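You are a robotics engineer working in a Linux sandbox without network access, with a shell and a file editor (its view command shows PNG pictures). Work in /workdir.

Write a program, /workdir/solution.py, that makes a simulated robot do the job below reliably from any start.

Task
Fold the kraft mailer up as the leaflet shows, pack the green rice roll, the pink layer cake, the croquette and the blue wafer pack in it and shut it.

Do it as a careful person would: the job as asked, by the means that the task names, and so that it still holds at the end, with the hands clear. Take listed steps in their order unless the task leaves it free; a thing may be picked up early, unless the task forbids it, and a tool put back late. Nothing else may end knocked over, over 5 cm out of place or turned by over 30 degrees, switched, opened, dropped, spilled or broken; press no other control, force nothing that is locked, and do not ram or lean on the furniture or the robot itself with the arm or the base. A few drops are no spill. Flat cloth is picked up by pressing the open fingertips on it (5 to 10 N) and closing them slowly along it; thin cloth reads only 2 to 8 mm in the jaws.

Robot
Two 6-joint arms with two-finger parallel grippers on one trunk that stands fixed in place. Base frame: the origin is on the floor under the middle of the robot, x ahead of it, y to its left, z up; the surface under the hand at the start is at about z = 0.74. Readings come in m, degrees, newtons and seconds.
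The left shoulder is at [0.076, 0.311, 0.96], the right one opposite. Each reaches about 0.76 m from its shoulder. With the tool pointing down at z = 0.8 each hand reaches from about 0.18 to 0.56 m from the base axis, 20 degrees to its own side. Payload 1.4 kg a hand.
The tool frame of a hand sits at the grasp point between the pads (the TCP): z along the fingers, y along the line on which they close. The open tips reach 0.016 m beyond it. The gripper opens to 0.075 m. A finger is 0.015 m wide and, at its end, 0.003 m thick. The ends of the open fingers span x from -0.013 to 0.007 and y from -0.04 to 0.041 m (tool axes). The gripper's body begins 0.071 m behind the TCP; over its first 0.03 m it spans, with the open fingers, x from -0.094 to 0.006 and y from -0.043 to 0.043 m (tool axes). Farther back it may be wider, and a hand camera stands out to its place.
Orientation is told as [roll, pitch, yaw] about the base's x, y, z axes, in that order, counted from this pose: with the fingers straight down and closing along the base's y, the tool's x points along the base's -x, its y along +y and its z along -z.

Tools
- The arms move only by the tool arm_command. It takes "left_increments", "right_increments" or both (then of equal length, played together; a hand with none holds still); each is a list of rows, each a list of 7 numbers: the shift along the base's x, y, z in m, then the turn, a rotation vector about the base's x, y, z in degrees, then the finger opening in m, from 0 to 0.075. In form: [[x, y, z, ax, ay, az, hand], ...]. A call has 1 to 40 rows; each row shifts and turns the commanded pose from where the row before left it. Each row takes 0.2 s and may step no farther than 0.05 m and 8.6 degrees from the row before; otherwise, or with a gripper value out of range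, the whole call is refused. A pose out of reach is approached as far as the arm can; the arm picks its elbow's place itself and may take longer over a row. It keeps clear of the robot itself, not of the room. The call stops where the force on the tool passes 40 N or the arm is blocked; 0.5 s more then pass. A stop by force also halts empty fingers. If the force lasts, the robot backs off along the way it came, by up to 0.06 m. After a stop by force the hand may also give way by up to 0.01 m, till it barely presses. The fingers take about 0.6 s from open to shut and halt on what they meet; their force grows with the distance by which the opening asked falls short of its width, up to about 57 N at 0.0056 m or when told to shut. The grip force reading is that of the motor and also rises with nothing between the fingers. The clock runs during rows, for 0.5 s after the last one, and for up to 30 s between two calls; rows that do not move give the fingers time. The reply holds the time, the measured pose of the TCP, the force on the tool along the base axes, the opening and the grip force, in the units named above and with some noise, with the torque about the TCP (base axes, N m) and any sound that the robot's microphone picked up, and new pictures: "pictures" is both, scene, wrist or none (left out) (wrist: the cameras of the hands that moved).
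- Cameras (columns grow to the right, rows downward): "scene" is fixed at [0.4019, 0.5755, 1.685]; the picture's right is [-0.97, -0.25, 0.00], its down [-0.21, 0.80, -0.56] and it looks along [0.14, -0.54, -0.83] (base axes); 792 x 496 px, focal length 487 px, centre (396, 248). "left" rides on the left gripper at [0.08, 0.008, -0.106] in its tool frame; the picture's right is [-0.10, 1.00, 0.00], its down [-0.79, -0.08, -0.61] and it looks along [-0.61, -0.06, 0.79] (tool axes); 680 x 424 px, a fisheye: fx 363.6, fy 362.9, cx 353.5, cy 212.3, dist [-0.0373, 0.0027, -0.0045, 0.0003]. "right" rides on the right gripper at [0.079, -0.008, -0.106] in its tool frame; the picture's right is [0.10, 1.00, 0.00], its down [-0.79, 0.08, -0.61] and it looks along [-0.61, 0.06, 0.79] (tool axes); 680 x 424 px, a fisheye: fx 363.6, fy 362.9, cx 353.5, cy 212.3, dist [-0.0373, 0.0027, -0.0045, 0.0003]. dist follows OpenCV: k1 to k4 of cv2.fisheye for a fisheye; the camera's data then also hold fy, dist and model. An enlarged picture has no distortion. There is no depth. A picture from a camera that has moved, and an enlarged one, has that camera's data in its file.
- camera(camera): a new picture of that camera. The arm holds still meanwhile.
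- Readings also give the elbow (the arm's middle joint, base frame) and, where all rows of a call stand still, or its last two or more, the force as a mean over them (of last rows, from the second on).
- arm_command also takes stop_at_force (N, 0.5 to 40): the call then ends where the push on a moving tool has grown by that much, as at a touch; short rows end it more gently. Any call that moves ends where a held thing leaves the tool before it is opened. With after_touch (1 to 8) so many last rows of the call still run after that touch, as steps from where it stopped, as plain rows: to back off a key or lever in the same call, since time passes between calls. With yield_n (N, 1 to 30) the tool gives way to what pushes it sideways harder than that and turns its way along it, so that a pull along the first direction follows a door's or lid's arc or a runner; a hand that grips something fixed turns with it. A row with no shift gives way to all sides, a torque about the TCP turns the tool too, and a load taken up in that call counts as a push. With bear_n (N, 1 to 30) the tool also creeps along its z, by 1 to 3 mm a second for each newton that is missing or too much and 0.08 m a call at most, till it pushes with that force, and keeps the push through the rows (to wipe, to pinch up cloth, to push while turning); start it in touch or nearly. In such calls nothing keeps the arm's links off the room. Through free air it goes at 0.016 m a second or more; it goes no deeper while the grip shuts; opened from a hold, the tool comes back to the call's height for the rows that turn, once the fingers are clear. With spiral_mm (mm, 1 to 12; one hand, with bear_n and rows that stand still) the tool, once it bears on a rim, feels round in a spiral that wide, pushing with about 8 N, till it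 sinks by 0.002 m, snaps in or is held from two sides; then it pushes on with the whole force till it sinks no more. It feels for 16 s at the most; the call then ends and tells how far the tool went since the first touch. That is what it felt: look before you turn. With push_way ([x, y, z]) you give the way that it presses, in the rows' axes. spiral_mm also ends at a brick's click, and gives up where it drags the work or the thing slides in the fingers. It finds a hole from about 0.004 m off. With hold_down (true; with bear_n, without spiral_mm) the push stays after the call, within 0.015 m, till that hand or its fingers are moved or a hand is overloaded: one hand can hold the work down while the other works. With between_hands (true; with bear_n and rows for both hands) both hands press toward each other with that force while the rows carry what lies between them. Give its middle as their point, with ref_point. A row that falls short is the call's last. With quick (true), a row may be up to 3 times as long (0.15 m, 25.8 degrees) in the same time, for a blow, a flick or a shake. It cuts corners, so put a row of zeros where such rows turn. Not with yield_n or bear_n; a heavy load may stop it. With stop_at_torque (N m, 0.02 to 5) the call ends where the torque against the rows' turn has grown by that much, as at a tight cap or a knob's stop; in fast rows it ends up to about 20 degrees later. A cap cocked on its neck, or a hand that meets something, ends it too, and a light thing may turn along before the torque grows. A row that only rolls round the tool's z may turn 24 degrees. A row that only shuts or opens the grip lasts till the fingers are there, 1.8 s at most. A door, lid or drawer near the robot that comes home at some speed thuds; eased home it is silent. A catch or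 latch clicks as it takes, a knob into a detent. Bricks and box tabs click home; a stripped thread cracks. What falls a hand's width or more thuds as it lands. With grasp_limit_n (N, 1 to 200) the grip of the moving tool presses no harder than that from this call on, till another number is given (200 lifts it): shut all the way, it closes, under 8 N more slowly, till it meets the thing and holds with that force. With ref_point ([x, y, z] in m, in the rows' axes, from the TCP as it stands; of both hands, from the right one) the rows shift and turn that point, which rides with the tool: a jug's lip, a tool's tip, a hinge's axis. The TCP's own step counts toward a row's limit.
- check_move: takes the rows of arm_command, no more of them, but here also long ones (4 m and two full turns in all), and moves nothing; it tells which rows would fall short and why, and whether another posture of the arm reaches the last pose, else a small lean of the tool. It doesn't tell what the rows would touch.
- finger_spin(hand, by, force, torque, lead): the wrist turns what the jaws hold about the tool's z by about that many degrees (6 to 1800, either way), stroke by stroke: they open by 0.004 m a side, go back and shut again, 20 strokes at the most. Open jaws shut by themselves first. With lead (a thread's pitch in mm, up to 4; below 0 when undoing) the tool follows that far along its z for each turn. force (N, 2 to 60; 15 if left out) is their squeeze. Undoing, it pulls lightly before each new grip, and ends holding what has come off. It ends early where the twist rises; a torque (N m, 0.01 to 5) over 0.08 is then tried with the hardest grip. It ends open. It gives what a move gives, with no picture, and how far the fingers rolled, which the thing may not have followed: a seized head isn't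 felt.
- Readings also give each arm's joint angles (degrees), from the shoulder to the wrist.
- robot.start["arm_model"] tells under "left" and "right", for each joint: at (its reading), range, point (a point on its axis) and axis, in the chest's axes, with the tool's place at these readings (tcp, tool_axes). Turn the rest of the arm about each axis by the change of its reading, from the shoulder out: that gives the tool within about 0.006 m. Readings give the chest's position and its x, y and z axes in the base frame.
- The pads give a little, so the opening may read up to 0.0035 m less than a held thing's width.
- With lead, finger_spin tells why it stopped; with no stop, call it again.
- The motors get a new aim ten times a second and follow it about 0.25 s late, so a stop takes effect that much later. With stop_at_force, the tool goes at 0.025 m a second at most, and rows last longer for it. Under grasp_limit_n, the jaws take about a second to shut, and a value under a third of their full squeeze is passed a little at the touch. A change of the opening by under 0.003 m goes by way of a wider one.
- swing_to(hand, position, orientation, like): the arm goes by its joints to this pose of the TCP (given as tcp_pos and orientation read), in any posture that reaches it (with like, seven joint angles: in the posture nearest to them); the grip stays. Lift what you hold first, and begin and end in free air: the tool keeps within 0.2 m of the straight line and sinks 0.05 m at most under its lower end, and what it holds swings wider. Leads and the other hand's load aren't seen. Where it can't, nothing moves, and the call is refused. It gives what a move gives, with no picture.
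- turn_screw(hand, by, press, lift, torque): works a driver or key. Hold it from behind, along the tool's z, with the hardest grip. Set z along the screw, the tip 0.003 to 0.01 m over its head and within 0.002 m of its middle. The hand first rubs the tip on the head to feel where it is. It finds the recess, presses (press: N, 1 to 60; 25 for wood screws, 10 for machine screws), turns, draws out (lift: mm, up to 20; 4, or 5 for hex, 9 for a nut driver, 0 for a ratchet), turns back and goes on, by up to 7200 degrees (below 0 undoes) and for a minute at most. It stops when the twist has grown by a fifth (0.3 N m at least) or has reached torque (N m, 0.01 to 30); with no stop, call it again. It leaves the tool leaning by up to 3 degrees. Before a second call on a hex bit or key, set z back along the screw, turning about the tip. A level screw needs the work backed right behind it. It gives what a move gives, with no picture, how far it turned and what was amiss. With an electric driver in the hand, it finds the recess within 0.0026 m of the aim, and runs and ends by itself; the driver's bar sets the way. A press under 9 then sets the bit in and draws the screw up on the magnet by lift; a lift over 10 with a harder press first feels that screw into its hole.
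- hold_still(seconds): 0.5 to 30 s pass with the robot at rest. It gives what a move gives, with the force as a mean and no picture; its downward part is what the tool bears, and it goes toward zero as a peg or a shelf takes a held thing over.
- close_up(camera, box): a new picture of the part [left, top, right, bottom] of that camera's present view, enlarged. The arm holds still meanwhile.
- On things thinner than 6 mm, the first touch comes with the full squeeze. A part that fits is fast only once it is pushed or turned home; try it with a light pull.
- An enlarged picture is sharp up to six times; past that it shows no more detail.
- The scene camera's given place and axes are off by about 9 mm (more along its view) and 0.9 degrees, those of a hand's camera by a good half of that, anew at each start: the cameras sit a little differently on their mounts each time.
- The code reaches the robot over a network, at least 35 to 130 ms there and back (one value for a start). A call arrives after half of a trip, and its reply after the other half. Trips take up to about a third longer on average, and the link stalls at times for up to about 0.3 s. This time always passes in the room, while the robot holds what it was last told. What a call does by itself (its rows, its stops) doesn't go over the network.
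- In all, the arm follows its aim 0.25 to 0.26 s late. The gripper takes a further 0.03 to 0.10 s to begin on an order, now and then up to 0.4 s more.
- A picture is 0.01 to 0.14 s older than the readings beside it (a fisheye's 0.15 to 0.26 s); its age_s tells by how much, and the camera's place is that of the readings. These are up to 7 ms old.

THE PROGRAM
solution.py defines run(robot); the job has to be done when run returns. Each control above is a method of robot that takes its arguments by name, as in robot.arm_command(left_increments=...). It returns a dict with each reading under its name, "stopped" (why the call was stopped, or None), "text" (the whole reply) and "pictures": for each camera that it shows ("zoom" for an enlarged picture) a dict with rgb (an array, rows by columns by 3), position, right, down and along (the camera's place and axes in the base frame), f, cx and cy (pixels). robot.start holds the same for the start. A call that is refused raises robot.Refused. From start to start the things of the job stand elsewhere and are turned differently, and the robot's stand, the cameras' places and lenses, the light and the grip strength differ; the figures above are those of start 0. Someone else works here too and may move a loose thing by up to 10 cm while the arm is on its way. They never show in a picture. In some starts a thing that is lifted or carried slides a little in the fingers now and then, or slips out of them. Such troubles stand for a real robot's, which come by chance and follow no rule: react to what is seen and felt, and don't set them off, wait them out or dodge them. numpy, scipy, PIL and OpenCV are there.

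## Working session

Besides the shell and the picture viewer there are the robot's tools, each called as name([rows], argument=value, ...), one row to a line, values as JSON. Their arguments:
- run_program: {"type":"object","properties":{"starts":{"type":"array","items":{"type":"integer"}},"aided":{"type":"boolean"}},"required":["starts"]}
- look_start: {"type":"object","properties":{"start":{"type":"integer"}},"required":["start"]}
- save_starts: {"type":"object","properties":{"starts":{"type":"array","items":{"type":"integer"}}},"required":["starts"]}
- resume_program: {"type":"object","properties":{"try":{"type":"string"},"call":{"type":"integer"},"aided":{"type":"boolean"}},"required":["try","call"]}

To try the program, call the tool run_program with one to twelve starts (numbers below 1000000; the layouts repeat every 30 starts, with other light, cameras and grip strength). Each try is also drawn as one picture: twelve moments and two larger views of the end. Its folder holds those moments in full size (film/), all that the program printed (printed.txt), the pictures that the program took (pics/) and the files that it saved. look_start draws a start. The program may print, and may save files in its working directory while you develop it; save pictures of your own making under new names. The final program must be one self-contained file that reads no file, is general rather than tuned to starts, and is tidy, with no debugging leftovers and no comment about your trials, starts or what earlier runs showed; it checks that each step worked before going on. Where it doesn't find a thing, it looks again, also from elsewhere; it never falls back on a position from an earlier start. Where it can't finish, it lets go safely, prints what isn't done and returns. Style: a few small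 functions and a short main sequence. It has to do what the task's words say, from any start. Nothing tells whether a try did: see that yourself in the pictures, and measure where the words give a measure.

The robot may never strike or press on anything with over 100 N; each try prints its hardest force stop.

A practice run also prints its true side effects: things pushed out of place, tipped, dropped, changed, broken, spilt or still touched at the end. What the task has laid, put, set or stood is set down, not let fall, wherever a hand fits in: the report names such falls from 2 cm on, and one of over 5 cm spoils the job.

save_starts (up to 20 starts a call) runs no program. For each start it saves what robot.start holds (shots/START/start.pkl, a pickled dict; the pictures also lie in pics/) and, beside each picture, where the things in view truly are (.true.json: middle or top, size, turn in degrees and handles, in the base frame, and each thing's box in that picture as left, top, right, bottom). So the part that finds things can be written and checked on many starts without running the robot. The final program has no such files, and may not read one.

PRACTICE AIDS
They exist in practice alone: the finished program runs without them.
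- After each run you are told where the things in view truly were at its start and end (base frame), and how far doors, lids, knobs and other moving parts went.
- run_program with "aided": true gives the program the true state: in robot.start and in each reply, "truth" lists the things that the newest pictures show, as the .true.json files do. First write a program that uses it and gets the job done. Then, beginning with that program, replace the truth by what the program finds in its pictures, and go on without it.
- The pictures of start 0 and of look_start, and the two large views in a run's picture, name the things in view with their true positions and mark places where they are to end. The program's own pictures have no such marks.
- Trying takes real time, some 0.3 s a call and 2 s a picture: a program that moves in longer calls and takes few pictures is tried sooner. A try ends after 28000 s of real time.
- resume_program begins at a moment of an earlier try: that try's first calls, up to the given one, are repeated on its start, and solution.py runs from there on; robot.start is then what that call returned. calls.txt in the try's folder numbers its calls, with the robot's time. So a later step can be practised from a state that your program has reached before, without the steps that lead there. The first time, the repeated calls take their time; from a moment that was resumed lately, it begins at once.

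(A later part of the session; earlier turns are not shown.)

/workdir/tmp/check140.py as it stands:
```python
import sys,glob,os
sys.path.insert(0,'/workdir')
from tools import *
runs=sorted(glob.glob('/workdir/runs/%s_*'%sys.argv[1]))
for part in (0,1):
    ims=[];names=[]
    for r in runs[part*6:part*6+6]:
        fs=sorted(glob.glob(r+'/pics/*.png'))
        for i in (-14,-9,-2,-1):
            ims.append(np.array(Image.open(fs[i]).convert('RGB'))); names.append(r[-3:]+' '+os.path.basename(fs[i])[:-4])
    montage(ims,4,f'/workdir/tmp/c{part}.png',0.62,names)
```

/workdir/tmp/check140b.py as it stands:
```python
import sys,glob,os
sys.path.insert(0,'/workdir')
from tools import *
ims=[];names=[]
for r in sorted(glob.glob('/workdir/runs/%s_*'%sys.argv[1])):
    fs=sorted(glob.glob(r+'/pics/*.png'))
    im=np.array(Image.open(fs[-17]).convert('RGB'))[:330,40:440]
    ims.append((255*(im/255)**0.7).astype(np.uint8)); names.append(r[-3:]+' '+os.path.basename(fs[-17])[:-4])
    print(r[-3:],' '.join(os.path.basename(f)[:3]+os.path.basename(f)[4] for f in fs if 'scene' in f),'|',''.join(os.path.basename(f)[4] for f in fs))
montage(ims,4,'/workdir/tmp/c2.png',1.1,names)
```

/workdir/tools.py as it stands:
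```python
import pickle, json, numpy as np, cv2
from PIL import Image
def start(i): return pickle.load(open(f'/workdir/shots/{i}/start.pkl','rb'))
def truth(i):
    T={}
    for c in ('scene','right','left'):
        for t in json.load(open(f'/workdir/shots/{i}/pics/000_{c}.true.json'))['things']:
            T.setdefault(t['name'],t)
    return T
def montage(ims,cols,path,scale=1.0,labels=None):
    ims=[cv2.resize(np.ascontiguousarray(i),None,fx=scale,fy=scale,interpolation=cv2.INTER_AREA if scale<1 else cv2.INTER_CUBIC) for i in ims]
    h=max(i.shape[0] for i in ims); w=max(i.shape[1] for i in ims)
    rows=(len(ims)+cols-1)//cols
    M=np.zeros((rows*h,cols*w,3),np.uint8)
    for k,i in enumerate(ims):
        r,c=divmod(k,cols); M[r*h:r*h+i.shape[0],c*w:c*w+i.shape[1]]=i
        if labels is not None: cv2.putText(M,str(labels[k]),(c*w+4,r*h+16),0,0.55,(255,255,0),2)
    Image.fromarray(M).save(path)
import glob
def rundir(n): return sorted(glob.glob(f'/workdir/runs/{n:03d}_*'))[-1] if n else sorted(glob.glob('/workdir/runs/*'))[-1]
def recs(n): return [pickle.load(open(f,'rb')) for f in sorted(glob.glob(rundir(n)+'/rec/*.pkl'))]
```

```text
truly, at the start (base frame, m): kraft mailer middle [0.442, 0.103, 0.741], turned 48.0 degrees; green rice roll middle [0.356, 0.463, 0.754], turned 2.0 degrees; kraft mailer inside top [0.439, 0.106, 0.742], turned 48.0 degrees; pink layer cake middle [0.358, 0.543, 0.754], turned -7.0 degrees; croquette middle [0.584, -0.351, 0.754], turned 115.0 degrees; blue wafer pack middle [0.513, -0.389, 0.753], turned 124.0 degrees; kraft mailer left lid wing middle [0.238, 0.143, 0.741], turned to 0.0 degrees (shut 90.0, open 0.0); kraft mailer lid middle [0.31, 0.221, 0.741], turned to -0.0 degrees (shut 90.0, open 0.0); kraft mailer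 left back ear middle [0.3, 0.076, 0.741], turned to 0.0 degrees (shut 90.0, open 0.0); kraft mailer back wall middle [0.376, 0.163, 0.741], turned to -0.0 degrees (shut 90.0, open 0.0); kraft mailer tuck flap middle [0.247, 0.278, 0.741], turned to -0.0 degrees (shut 90.0, open 0.0); kraft mailer left outer wall middle [0.36, 0.012, 0.741], turned to -0.0 degrees (shut 90.0, open 0.0); kraft mailer right lid wing middle [0.38, 0.302, 0.741], turned to 0.0 degrees (shut 90.0, open 0.0); snack tray middle [0.548, -0.37, 0.745], turned 118.0 degrees; kraft mailer left wall top middle [0.338, -0.013, 0.741], turned to 0.0 degrees (shut 90.0, open 0.0); kraft mailer right back ear middle [0.454, 0.248, 0.741], turned to 0.0 degrees (shut 90.0, open 0.0)
truly, at the end (base frame, m): kraft mailer right wall top middle [0.418, -0.08, 0.803], turned to 86.7 degrees (shut 90.0, open 0.0); kraft mailer left wall top middle [0.423, 0.099, 0.803], turned to 90.6 degrees (shut 90.0, open 0.0); kraft mailer right outer wall middle [0.418, -0.083, 0.772], turned to 89.6 degrees (shut 90.0, open 0.0); kraft mailer left front ear middle [0.387, 0.1, 0.773], turned to 89.5 degrees (shut 90.0, open 0.0); kraft mailer left outer wall middle [0.423, 0.101, 0.772], turned to 89.6 degrees (shut 90.0, open 0.0); kraft mailer right inner wall middle [0.418, -0.077, 0.773], turned to 92.6 degrees (shut 90.0, open 0.0); kraft mailer left inner wall middle [0.423, 0.096, 0.772], turned to 88.7 degrees (shut 90.0, open 0.0); snack tray middle [0.55, -0.369, 0.745], turned 118.0 degrees; kraft mailer lid middle [0.421, 0.009, 0.801], turned to 91.4 degrees (shut 90.0, open 0.0); kraft mailer tuck flap middle [0.364, 0.011, 0.771], turned to 88.0 degrees (shut 90.0, open 0.0); kraft mailer front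 wall middle [0.359, 0.011, 0.771], turned to 84.3 degrees (shut 90.0, open 0.0); snack tray middle [0.357, 0.503, 0.745], turned -2.0 degrees
truly, parts that move: kraft mailer left lid wing turns from 90 (shut) to 0 (open) degrees: 0 at the start, 0 to 103.8 on the way, 89.1 at the end; kraft mailer lid turns from 90 (shut) to 0 (open) degrees: -0 at the start, -4.8 to 91.4 on the way, 91.4 at the end; kraft mailer left back ear turns from 90 (shut) to 0 (open) degrees: 0 at the start, -10.7 to 172 on the way, 89.6 at the end; kraft mailer back wall turns from 90 (shut) to 0 (open) degrees: -0 at the start, -1 to 143.3 on the way, 90.7 at the end; kraft mailer tuck flap turns from 90 (shut) to 0 (open) degrees: -0 at the start, -0 to 115.4 on the way, 88 at the end; kraft mailer left outer wall turns from 90 (shut) to 0 (open) degrees: -0 at the start, -0 to 90.4 on the way, 89.6 at the end; kraft mailer right lid wing turns from 90 (shut) to 0 (open) degrees: 0 at the start, 0 to 172 on the way, 103.2 at the end; kraft mailer left wall top turns from 90 (shut) to 0 (open) degrees: 0 at the start, -0.1 to 101.4 on the way, 90.6 at the end
The mailer is folded, packed and shut.

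start 433: the program ran to its end; ended at 731 s after 500 calls; force stops 0; side effects: none; picture: runs/143_start433/film.png
truly, at the start (base frame, m): kraft mailer middle [0.347, -0.047, 0.741], turned -139.0 degrees; green rice roll middle [0.446, 0.334, 0.754], turned -113.0 degrees; kraft mailer inside top [0.35, -0.05, 0.742], turned -139.0 degrees; pink layer cake middle [0.518, 0.298, 0.754], turned -122.0 degrees; croquette middle [0.399, -0.447, 0.754], turned -110.0 degrees; blue wafer pack middle [0.475, -0.471, 0.753], turned -101.0 degrees; kraft mailer right back ear middle [0.319, -0.188, 0.741], turned to 0.0 degrees (shut 90.0, open 0.0); kraft mailer right lid wing middle [0.385, -0.251, 0.741], turned to 0.0 degrees (shut 90.0, open 0.0); kraft mailer right wall top middle [0.23, -0.15, 0.741], turned to -0.0 degrees (shut 90.0, open 0.0); kraft mailer right outer wall middle [0.255, -0.128, 0.741], turned to -0.0 degrees (shut 90.0, open 0.0); kraft mailer right inner wall middle [0.205, -0.172, 0.741], turned to -0.0 degrees (shut 90.0, open 0.0); kraft mailer back wall middle [0.406, -0.113, 0.741], turned to -0.0 degrees (shut 90.0, open 0.0); kraft mailer lid middle [0.464, -0.179, 0.741], turned to 0.0 degrees (shut 90.0, open 0.0); kraft mailer tuck flap middle [0.52, -0.243, 0.741], turned to -0.0 degrees (shut 90.0, open 0.0); kraft mailer right front ear middle [0.203, -0.057, 0.741], turned to -0.0 degrees (shut 90.0, open 0.0); kraft mailer front wall middle [0.288, 0.02, 0.741], turned to 0.0 degrees (shut 90.0, open 0.0)
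truly, at the end (base frame, m): kraft mailer left wall top middle [0.447, 0.109, 0.803], turned to 89.8 degrees (shut 90.0, open 0.0); kraft mailer right wall top middle [0.439, -0.071, 0.803], turned to 89.3 degrees (shut 90.0, open 0.0); snack tray middle [0.482, 0.316, 0.745], turned -117.0 degrees; kraft mailer left outer wall middle [0.447, 0.111, 0.772], turned to 89.5 degrees (shut 90.0, open 0.0); kraft mailer left lid wing middle [0.449, 0.103, 0.778], turned to 89.1 degrees (shut 90.0, open 0.0); kraft mailer left inner wall middle [0.447, 0.106, 0.773], turned to 89.5 degrees (shut 90.0, open 0.0); kraft mailer right outer wall middle [0.439, -0.073, 0.772], turned to 89.5 degrees (shut 90.0, open 0.0); kraft mailer right inner wall middle [0.439, -0.068, 0.773], turned to 90.0 degrees (shut 90.0, open 0.0); kraft mailer right lid wing middle [0.442, -0.059, 0.778], turned to 103.2 degrees (shut 90.0, open 0.0); kraft mailer lid middle [0.446, 0.019, 0.801], turned to 93.8 degrees (shut 90.0, open 0.0); kraft mailer front wall middle [0.384, 0.022, 0.772], turned to 87.2 degrees (shut 90.0, open 0.0); kraft mailer tuck flap middle [0.389, 0.021, 0.771], turned to 85.5 degrees (shut 90.0, open 0.0); snack tray middle [0.436, -0.459, 0.745], turned -107.0 degrees; leaflet middle [0.81, -0.045, 0.873], turned -89.0 degrees
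truly, parts that move: kraft mailer right back ear turns from 90 (shut) to 0 (open) degrees: 0 at the start, -8.3 to 172 on the way, 89.5 at the end; kraft mailer right lid wing turns from 90 (shut) to 0 (open) degrees: 0 at the start, 0 to 172 on the way, 103.2 at the end; kraft mailer right wall top turns from 90 (shut) to 0 (open) degrees: -0 at the start, -0.2 to 100.2 on the way, 89.3 at the end; kraft mailer right outer wall turns from 90 (shut) to 0 (open) degrees: -0 at the start, -0 to 90.4 on the way, 89.5 at the end; kraft mailer right inner wall turns from 90 (shut) to 0 (open) degrees: -0 at the start, -0.2 to 104.8 on the way, 90 at the end; kraft mailer back wall turns from 90 (shut) to 0 (open) degrees: -0 at the start, -1 to 142.1 on the way, 88.3 at the end; kraft mailer lid turns from 90 (shut) to 0 (open) degrees: 0 at the start, -6.3 to 93.9 on the way, 93.8 at the end; kraft mailer tuck flap turns from 90 (shut) to 0 (open) degrees: -0 at the start, -1.4 to 115.6 on the way, 85.5 at the end
The mailer is folded, packed and shut.

start 434: the program ran to its end; ended at 736 s after 488 calls; force stops 0; side effects: none; picture: runs/143_start434/film.png
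truly, at the start (base frame, m): kraft mailer middle [0.347, 0.019, 0.741], turned 47.0 degrees; green rice roll middle [0.268, 0.458, 0.754], turned -104.0 degrees; kraft mailer inside top [0.344, 0.022, 0.742], turned 47.0 degrees; pink layer cake middle [0.344, 0.434, 0.754], turned -113.0 degrees; croquette middle [0.411, -0.361, 0.754], turned -83.0 degrees; blue wafer pack middle [0.49, -0.347, 0.753], turned -74.0 degrees; kraft mailer right lid wing middle [0.289, 0.219, 0.741], turned to 0.0 degrees (shut 90.0, open 0.0); kraft mailer left wall top middle [0.241, -0.095, 0.741], turned to 0.0 degrees (shut 90.0, open 0.0); kraft mailer left outer wall middle [0.263, -0.071, 0.741], turned to -0.0 degrees (shut 90.0, open 0.0); kraft mailer left inner wall middle [0.218, -0.119, 0.741], turned to 0.0 degrees (shut 90.0, open 0.0); kraft mailer right back ear middle [0.362, 0.163, 0.741], turned to 0.0 degrees (shut 90.0, open 0.0); kraft mailer left front ear middle [0.333, -0.124, 0.741], turned to -0.0 degrees (shut 90.0, open 0.0); kraft mailer left back ear middle [0.205, -0.005, 0.741], turned to 0.0 degrees (shut 90.0, open 0.0); kraft mailer lid middle [0.218, 0.14, 0.741], turned to -0.0 degrees (shut 90.0, open 0.0); kraft mailer back wall middle [0.282, 0.08, 0.741], turned to -0.0 degrees (shut 90.0, open 0.0); kraft mailer right outer wall middle [0.431, 0.109, 0.741], turned to -0.0 degrees (shut 90.0, open 0.0)
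truly, at the end (base frame, m): kraft mailer left wall top middle [0.425, 0.109, 0.803], turned to 91.6 degrees (shut 90.0, open 0.0); kraft mailer right wall top middle [0.419, -0.071, 0.803], turned to 92.7 degrees (shut 90.0, open 0.0); kraft mailer left outer wall middle [0.425, 0.111, 0.772], turned to 89.6 degrees (shut 90.0, open 0.0); kraft mailer left lid wing middle [0.424, 0.103, 0.778], turned to 89.1 degrees (shut 90.0, open 0.0); kraft mailer left inner wall middle [0.425, 0.106, 0.772], turned to 87.7 degrees (shut 90.0, open 0.0); kraft mailer right outer wall middle [0.418, -0.073, 0.772], turned to 89.6 degrees (shut 90.0, open 0.0); kraft mailer right inner wall middle [0.419, -0.068, 0.772], turned to 86.6 degrees (shut 90.0, open 0.0); kraft mailer right lid wing middle [0.418, -0.059, 0.778], turned to 103.2 degrees (shut 90.0, open 0.0); snack tray middle [0.451, -0.354, 0.745], turned -80.0 degrees; kraft mailer lid middle [0.422, 0.019, 0.801], turned to 90.9 degrees (shut 90.0, open 0.0); snack tray middle [0.306, 0.446, 0.745], turned -108.0 degrees; kraft mailer front wall middle [0.361, 0.021, 0.772], turned to 85.5 degrees (shut 90.0, open 0.0); kraft mailer tuck flap middle [0.365, 0.021, 0.771], turned to 88.6 degrees (shut 90.0, open 0.0); leaflet middle [0.762, 0.053, 0.873], turned -86.0 degrees
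truly, parts that move: kraft mailer right lid wing turns from 90 (shut) to 0 (open) degrees: 0 at the start, 0 to 172 on the way, 103.2 at the end; kraft mailer left wall top turns from 90 (shut) to 0 (open) degrees: 0 at the start, 0 to 102 on the way, 91.6 at the end; kraft mailer left outer wall turns from 90 (shut) to 0 (open) degrees: -0 at the start, -0 to 90.4 on the way, 89.6 at the end; kraft mailer left inner wall turns from 90 (shut) to 0 (open) degrees: 0 at the start, -0.1 to 107.7 on the way, 87.7 at the end; kraft mailer right back ear turns from 90 (shut) to 0 (open) degrees: 0 at the start, -8.7 to 172 on the way, 89.6 at the end; kraft mailer left front ear turns from 90 (shut) to 0 (open) degrees: -0 at the start, -80.5 to 169.1 on the way, 89.6 at the end; kraft mailer left back ear turns from 90 (shut) to 0 (open) degrees: 0 at the start, -8.7 to 172 on the way, 89.6 at the end; kraft mailer lid turns from 90 (shut) to 0 (open) degrees: -0 at the start, -2.7 to 91 on the way, 90.9 at the end
The mailer is folded, packed and shut.
```

```bash
cd /workdir && cp solution.py tmp/solution_143.py && md5sum solution.py runs/143_start434/solution.py && python tmp/check140.py 143 && python tmp/check140b.py 143; grep -n -i "stop" runs/143_start426/calls.txt | head; grep -n "#" solution.py | grep -v "# -----"; grep -n "open(\|truth\|pickle\|log(\|peek(" solution.py | grep -v "np.log"
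```

```text
0c1f6360a9ba0b53a87f710f070a60fd  solution.py
0c1f6360a9ba0b53a87f710f070a60fd  runs/143_start434/solution.py
412 000s 005s 020s 025s 037s 049s 060s 071s 080s 094s 101s 114s 132s 138s 156s 168s 182s 192s 200s 208s 214s 219s 250s 263s 312s 315s 338s 358s 373s 412s 447s 475s 478s 487s 496s 507s 526s 532s 539s 553s 562s | lrslrsrrllslrslrslrslrslrslrslrslrslrslrslrsllrsllrslrsllrslrslrslrslrslllllrslrslllrslrslllllrslllslllrsllrrrrlrsrrrrrlrsrrrllrslrsllrslrsrlrslrslrslrslllrslrsrl
424 000s 006s 026s 038s 049s 060s 277s 510s | lrslrsrrlllrslrslrslrslllrlrlrlrlrrllrrllllrlrrrrllrrlrslrllllrllllllrllrrrlrrrrrrlrrrrllrlrlrrlrlrlrlrlrllrlrsrl
425 000s 006s 026s 038s 050s 266s 532s | lrslrsrrlllrslrslrslllrlrlrlrlrrllrrllllrlrrrrllrrlrslrllllrllllllrllrrrrlrrrrrrlrrrrrlllrlrlrrlrlrlrlrlrllrlrsrl
426 000s 005s 020s 025s 037s 049s 060s 285s 325s 544s | lrslrsrrllslrslrslrslrslllrlrlrlrlrrllrrllllrlrrrrllrrlrslrllllrlllslllrllrrrlrrrrrrlrrrrrlllrlrlrrlrlrlrlrlrllrlrsrl
427 000s 005s 025s 037s 048s 264s 510s | lrslrsrrlllrslrslrsrrlrlrlrrllrlrlrlrrrlrrllllrrlllrslrllllrlllllllllrllrrrlrrrrrrlrrrrllrlrlrrlrlrlrlrlrllrlrsrl
428 000s 006s 026s 038s 050s 061s 072s 288s 549s | lrslrsrrlllrslrslrslrslrslllrlrlrlrlrrllrrllllrlrrrrllrrlrslrllllrllllllrllrrrlrrrrrrlrrrrrlllrlrlrrlrlrlrlrlrllrlrsrl
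429 000s 005s 025s 037s 049s 061s 073s 084s 295s 531s | lrslrsrrlllrslrslrslrslrslrsrrlrlrlrrllrlrlrlrrrlrrllllrrlllrslrllllrlllllllrllrrrlrrrrrrlrrrrllrlrlrrlrlrlrlrlrllrlrsrl
430 000s 006s 026s 038s 049s 060s 279s 544s | lrslrsrrlllrslrslrslrslllrlrlrlrlrrllrrllllrlrrrrllrrlrslrllllrlllllllrllrrrlrrrrrrrlrrrrrlllrlrlrrlrlrlrlrlrllrlrsrl
431 000s 006s 011s 027s 039s 050s 061s 279s 354s 521s | lrslrsrsrlllrslrslrslrsrrlrlrlrrllrlrlrlrrrlrrllllrrlllrslrllllrllllllrllrsrrrlrrrrrrrlrrrrllrlrlrrlrlrlrlrlrllrlrsrl
432 000s 006s 011s 015s 035s 047s 059s 280s 355s 359s 519s | lrslrsrsrsrrlllrslrslrsrrlrlrlrrllrlrlrlrrrlrrllllrrlllrslrllllrllllllrllrsrsrrrlrrrrrrlrrrrllrlrlrrlrlrlrlrlrllrlrsrl
433 000s 006s 026s 037s 048s 077s 091s 109s 125s 134s 139s 160s 165s 190s 200s 208s 216s 221s 257s 270s 286s 289s 308s 343s 378s 413s 441s 444s 453s 462s 473s 496s 502s 509s 523s 532s | lrslrsrrlllrslrslrslllrslrslrsllrslrslrsllrslrsllllrsllrslrslrslrslllrslrslrslrsllllrsllllllrsllrrrlrsrrrrrlrsrrrllrslrsllrslrsrlrslrslrslrslllrslrsrl
434 000s 005s 017s 026s 038s 049s 060s 280s 286s 290s 294s 531s | lrslrsrrlsllrslrslrslrsrrlrlrlrrllrlrlrlrrrlrrllllrrlllrslrlslslsllllrllllllrllrrrlrrrrrrrrlrrrrllrlrlrrlrlrlrlrlrllrlrsrl
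658:        # White in an overexposed camera may be card as well as table, so it must not be tinted blue.
1158:    # The lid's crease gives way first if the fingers hurry or rub in along the card, so they go in clear of it.
1219:BACK_STOP = 91.5  # the angle at which the back wall's folded ears meet the base
1220:SPRUNG = (48, 45, 55)  # the angles to which the creases of a side wall go back if its tabs do not hold
1363:        rig.belief.expect('back', 66, 3)  # the ear slips back a little in the light grip
```

View /workdir/tmp/c0.png

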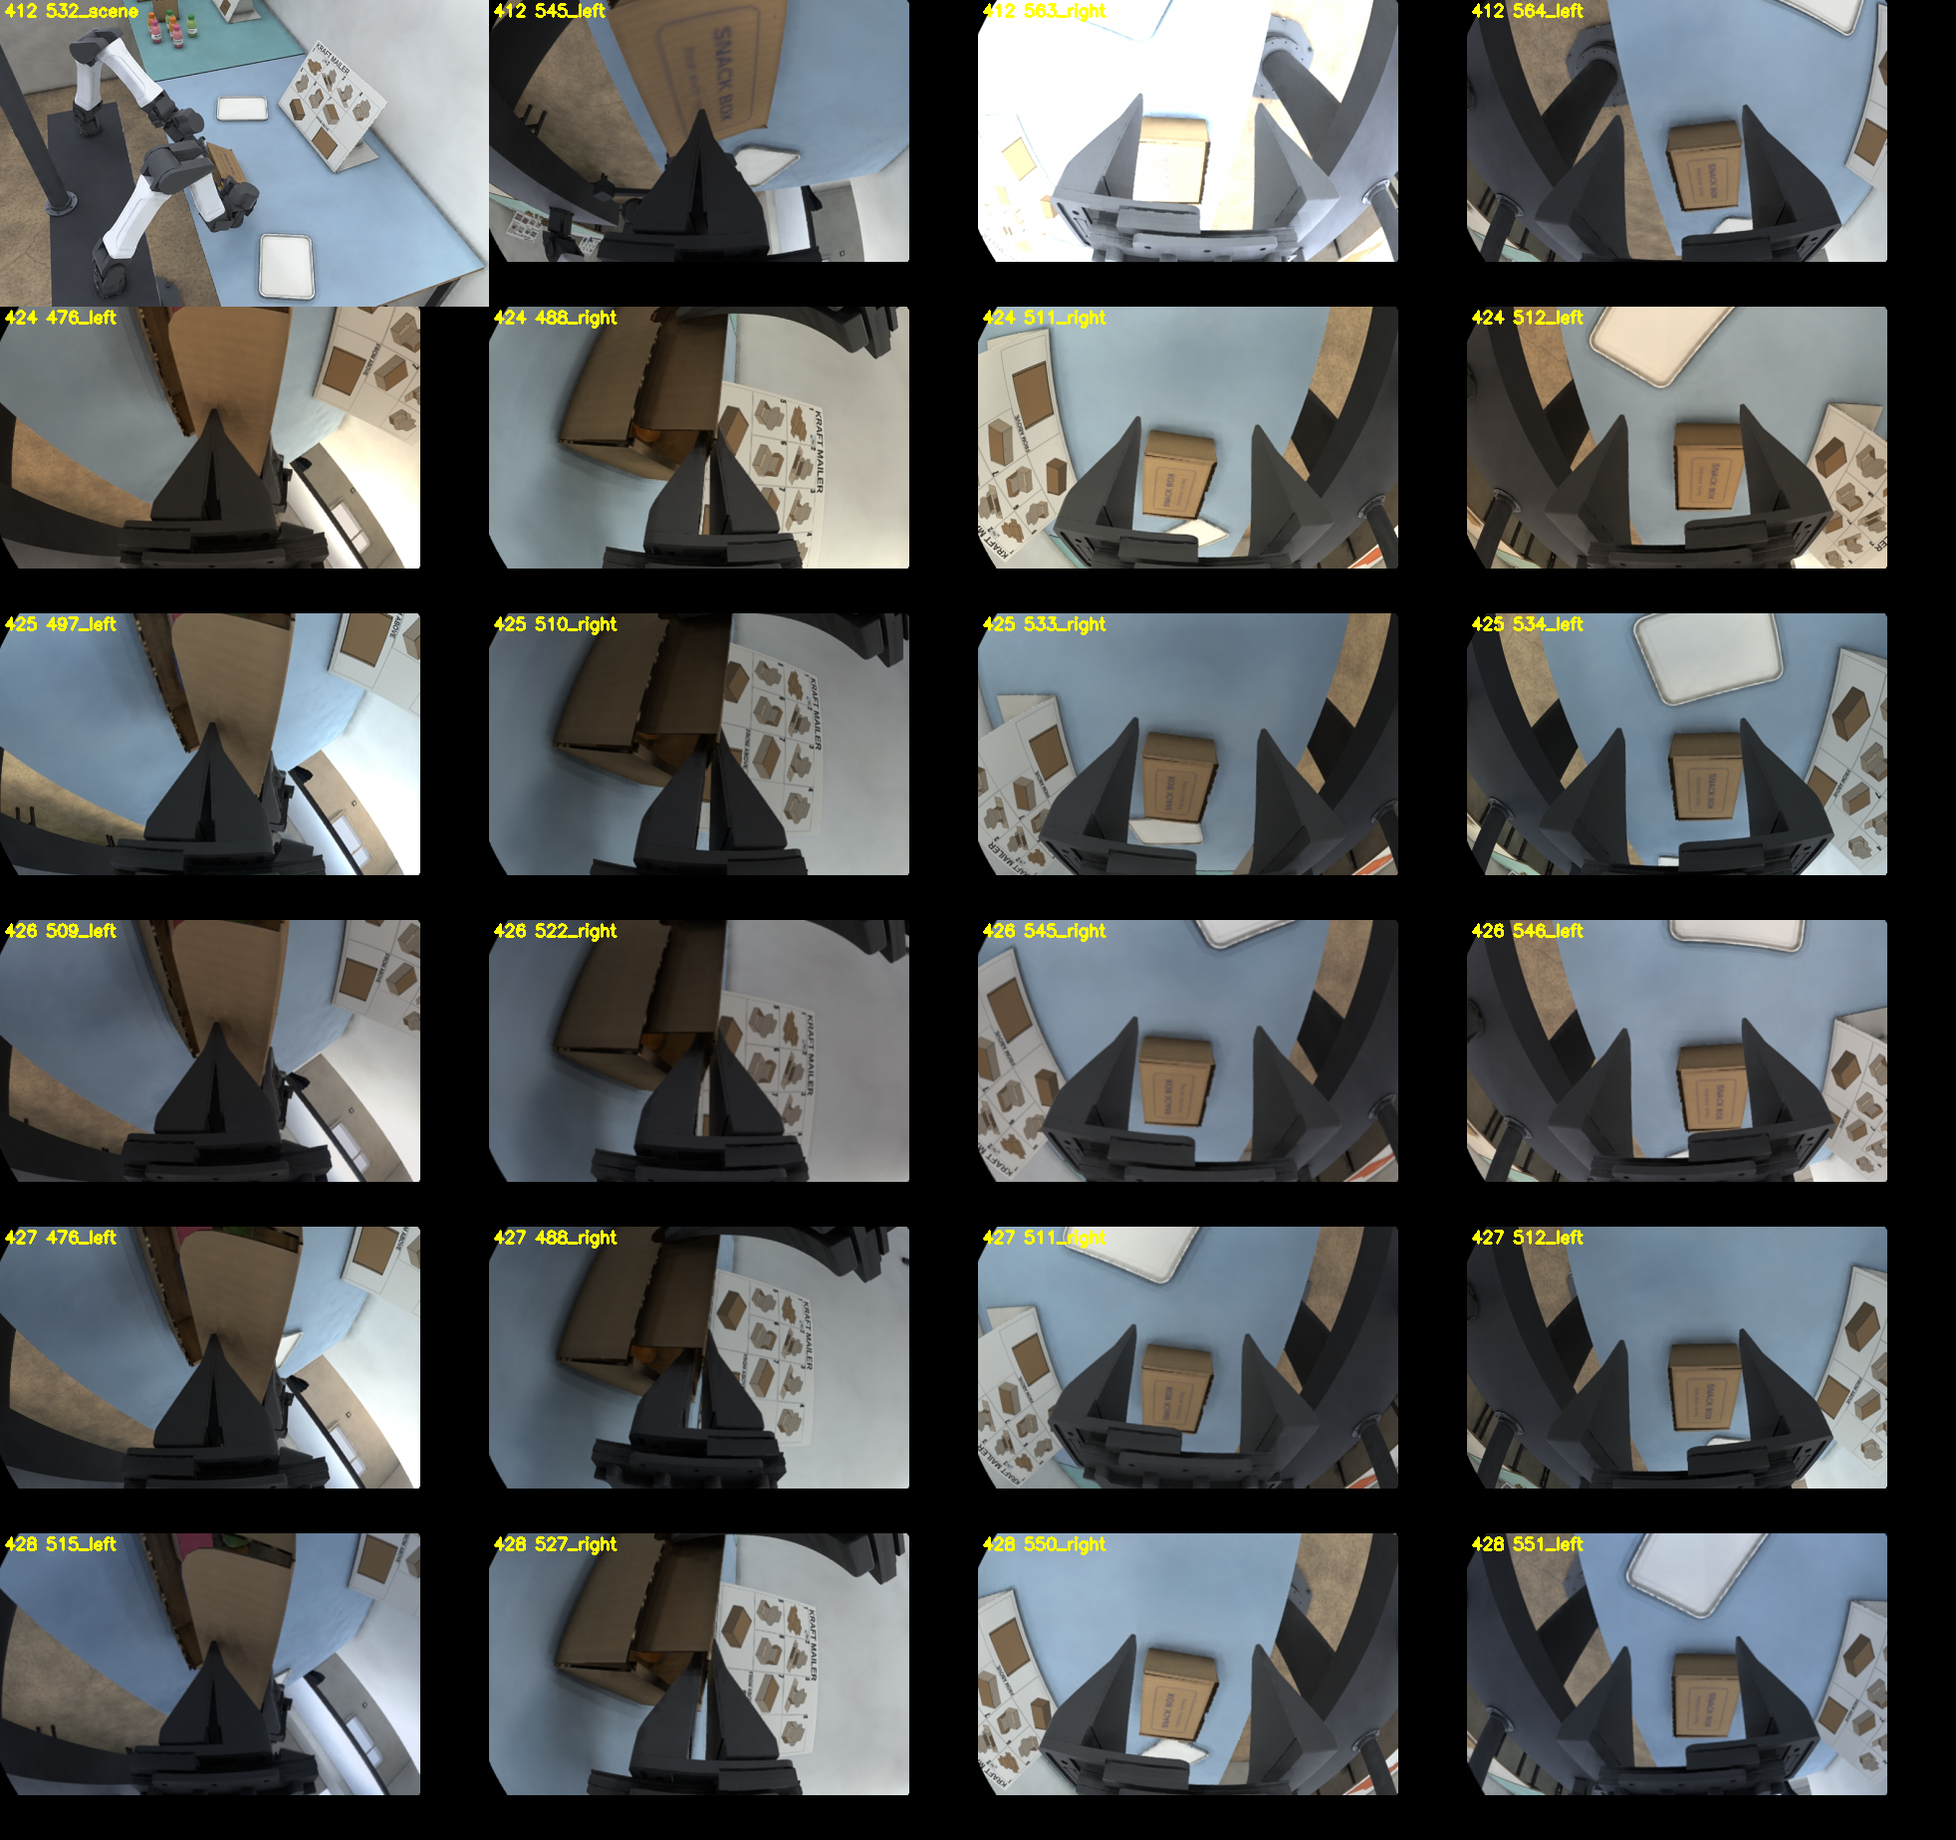

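View /workdir/tmp/c1.png

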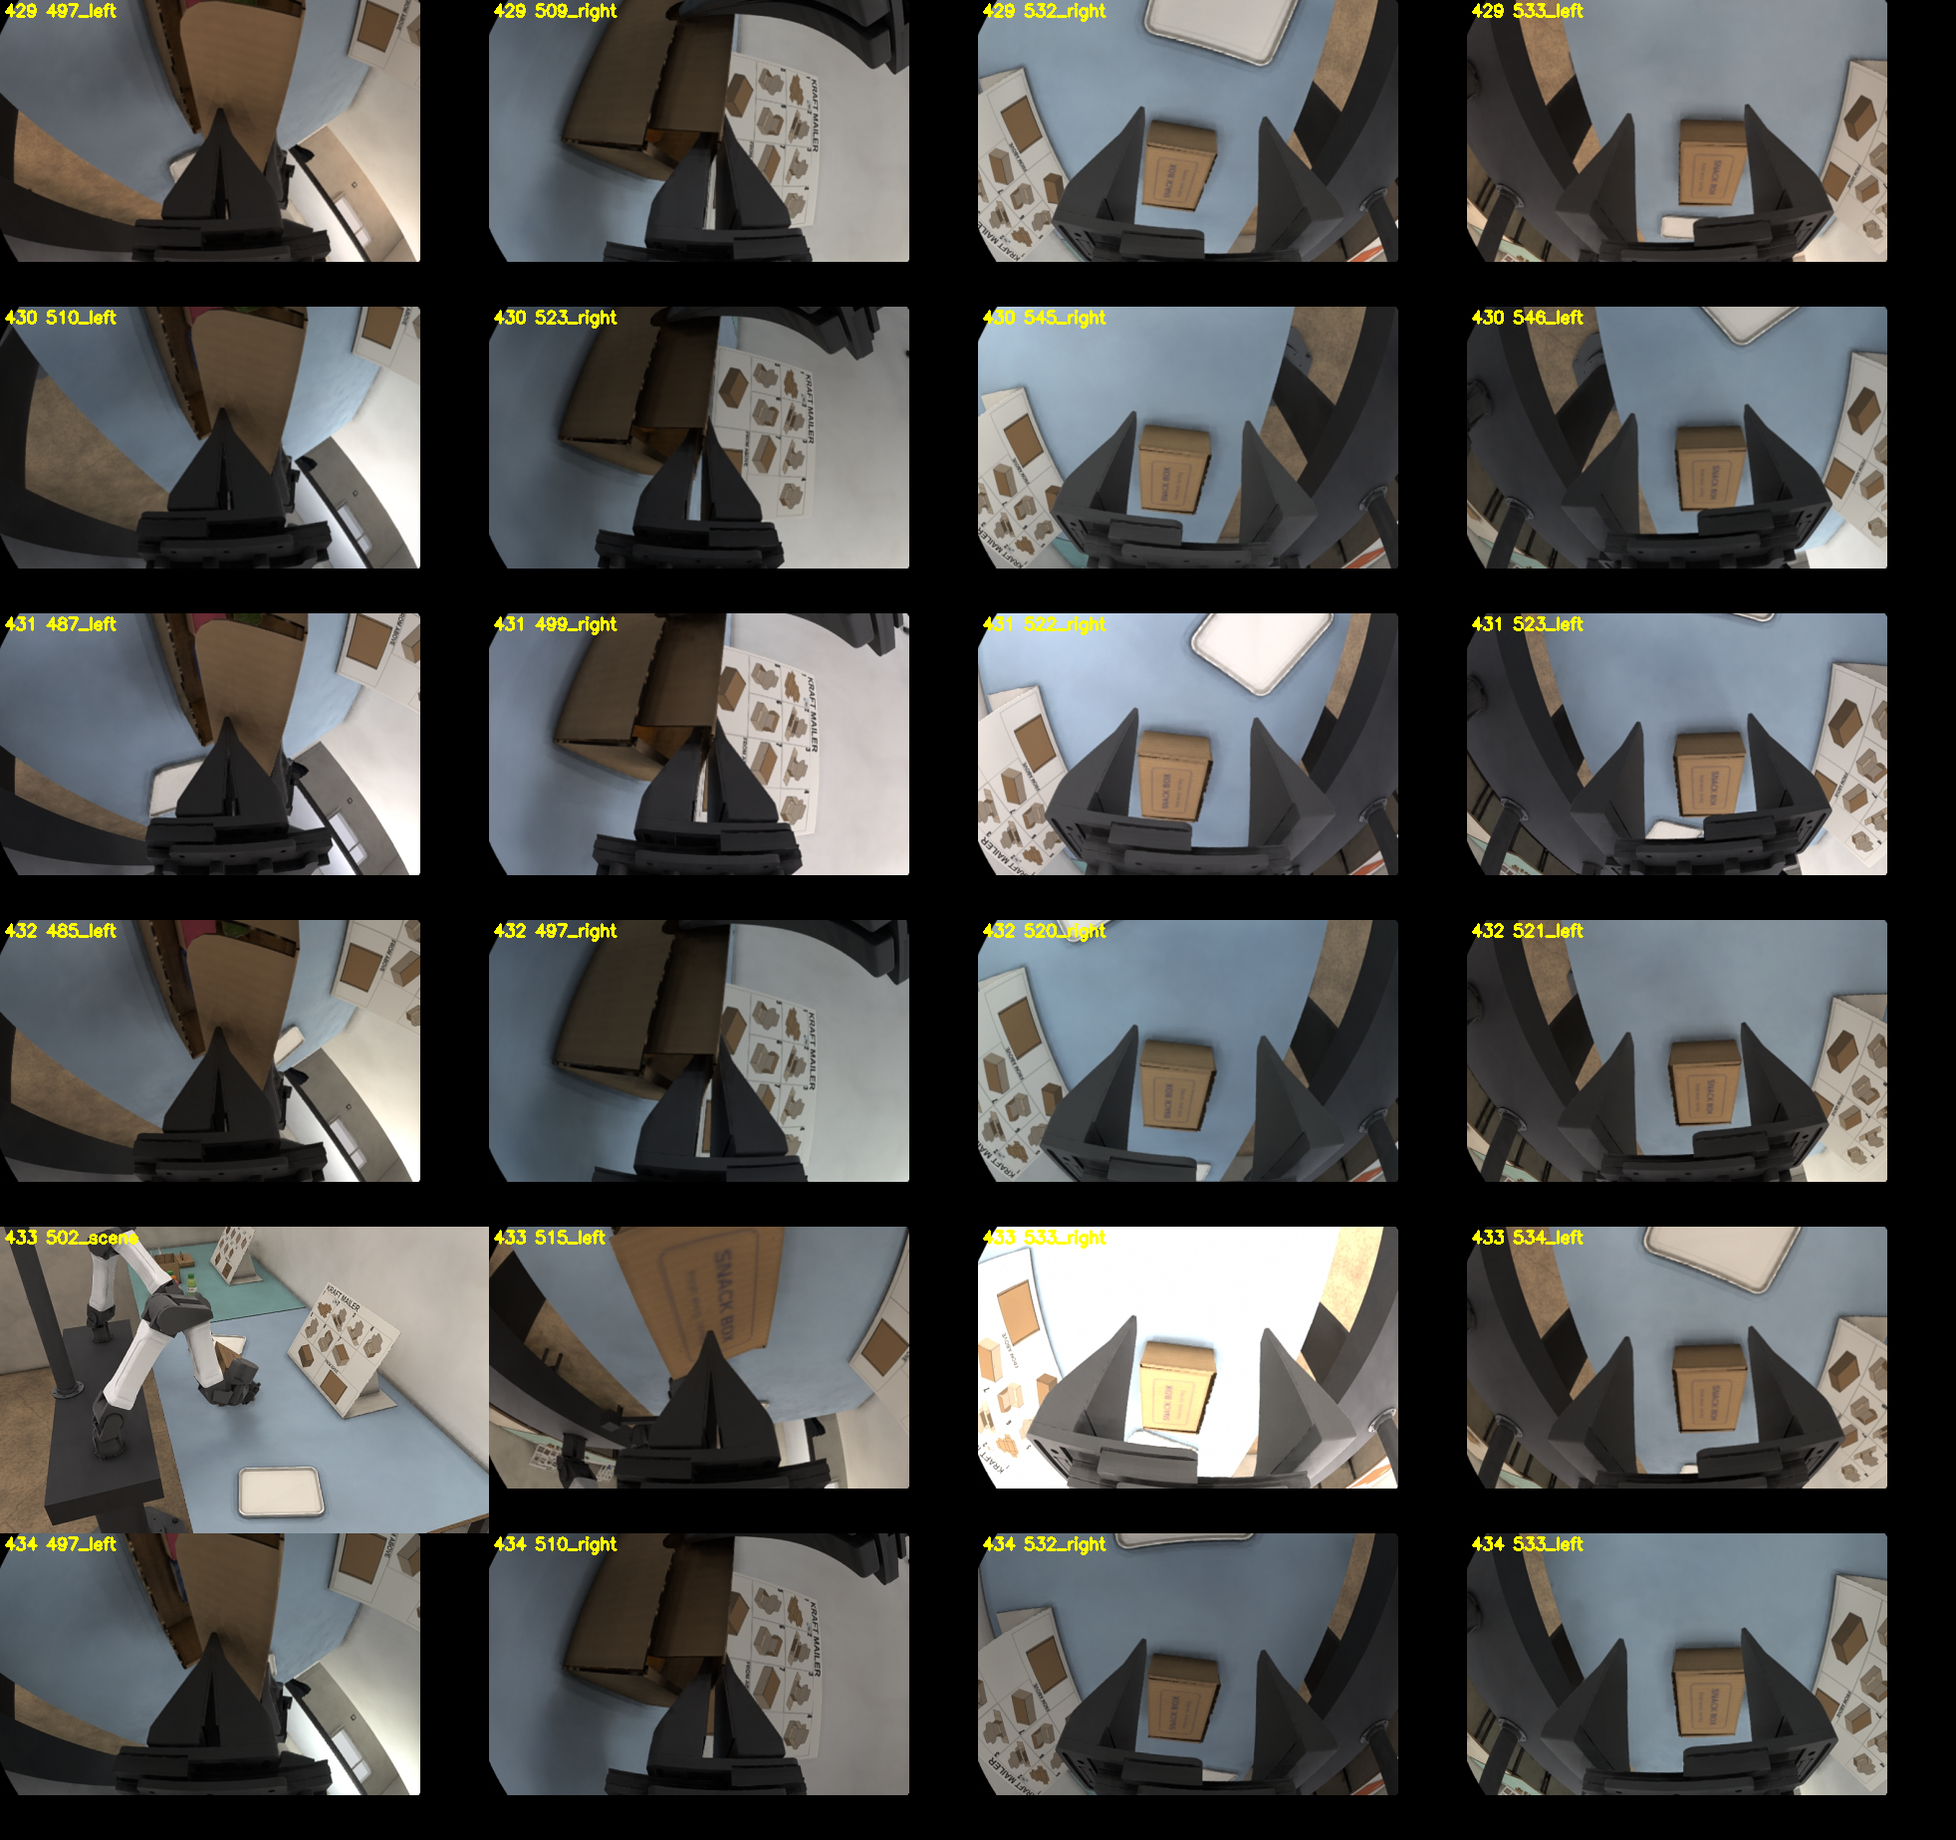

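View /workdir/tmp/c2.png

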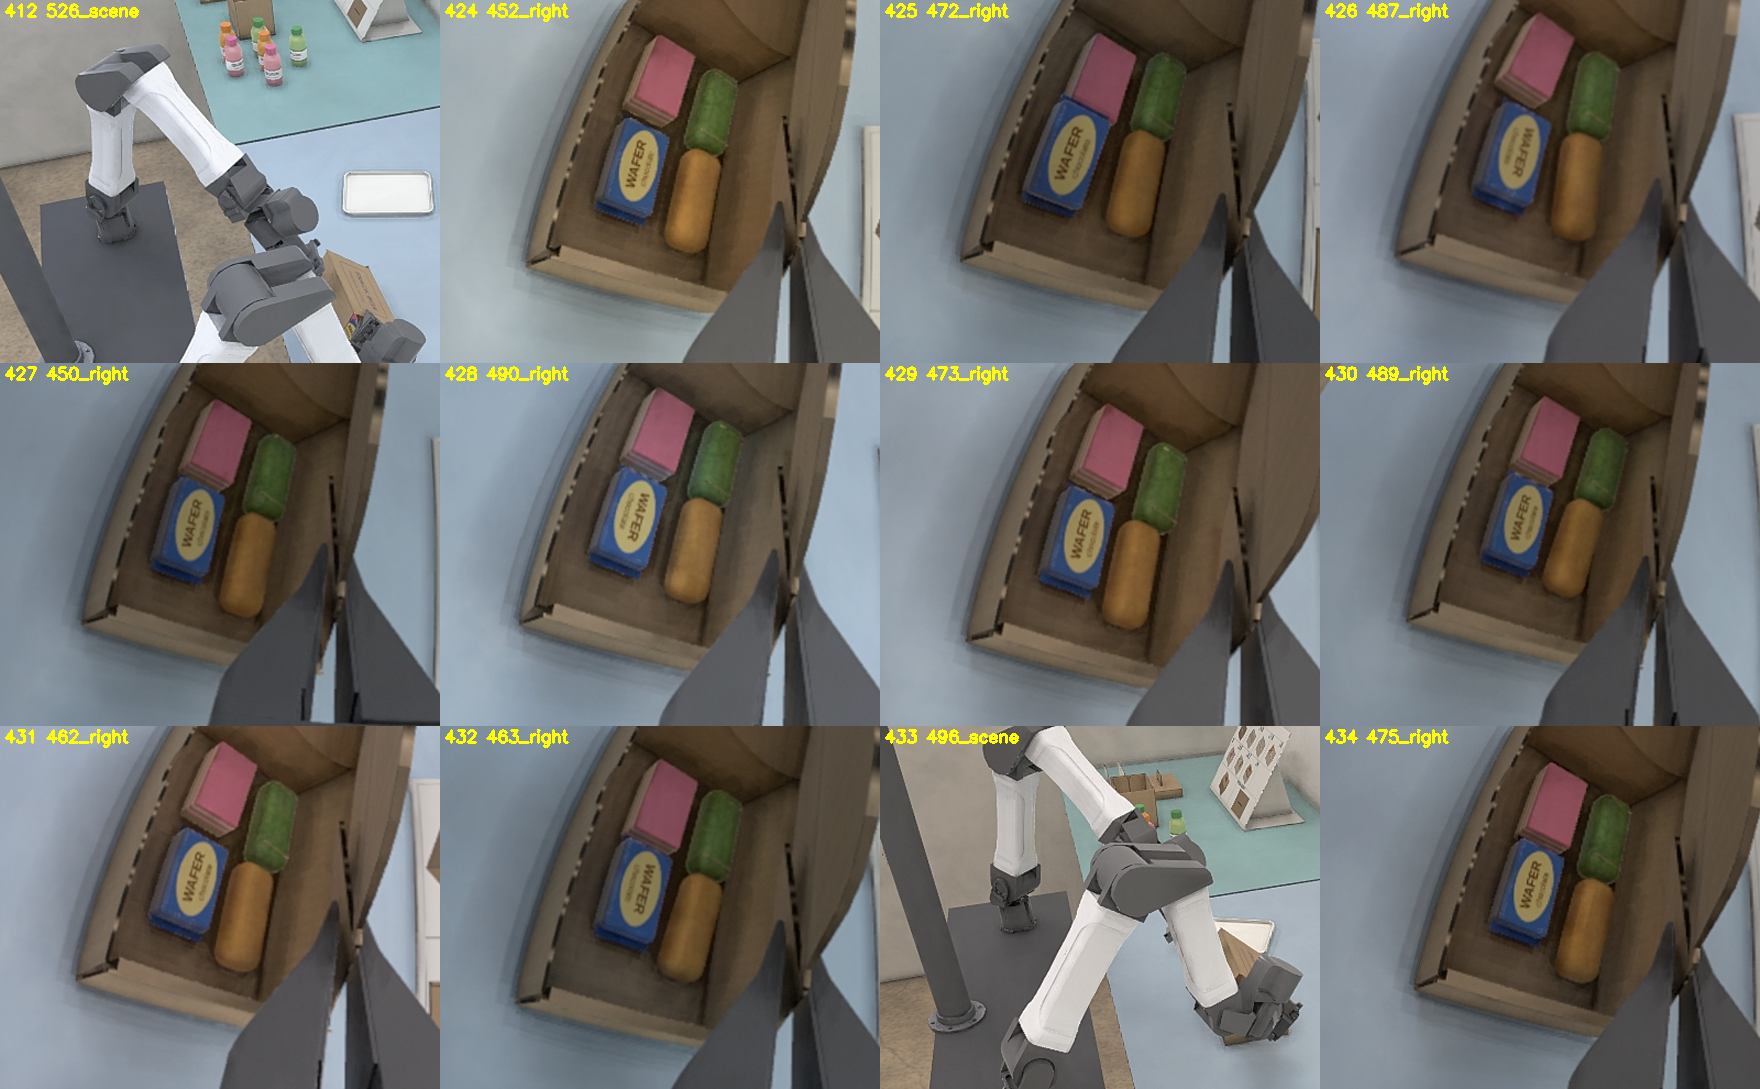

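```bash
cd /workdir && python - <<'E'
from tools import *
fs=['412/pics/506_right','412/pics/505_right','433/pics/472_right','433/pics/471_right']
out=[]
for n,hi in (('412',507),('433',473)):
    c=[f for f in sorted(glob.glob('runs/143_start%s/pics/*right.png'%n)) if int(f.split('/')[-1][:3])<=hi]
    out.append(c[-1])
montage([np.array(Image.open(f).convert('RGB')) for f in out],2,'tmp/m.png',0.7,[f[14:] for f in out])
E
```

```text
(no output)
```

View /workdir/tmp/m.png

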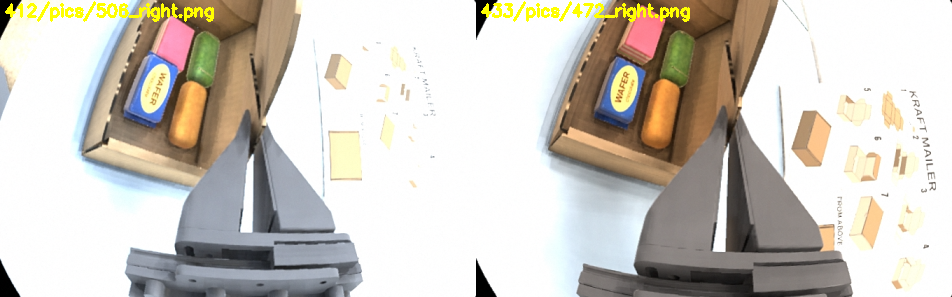

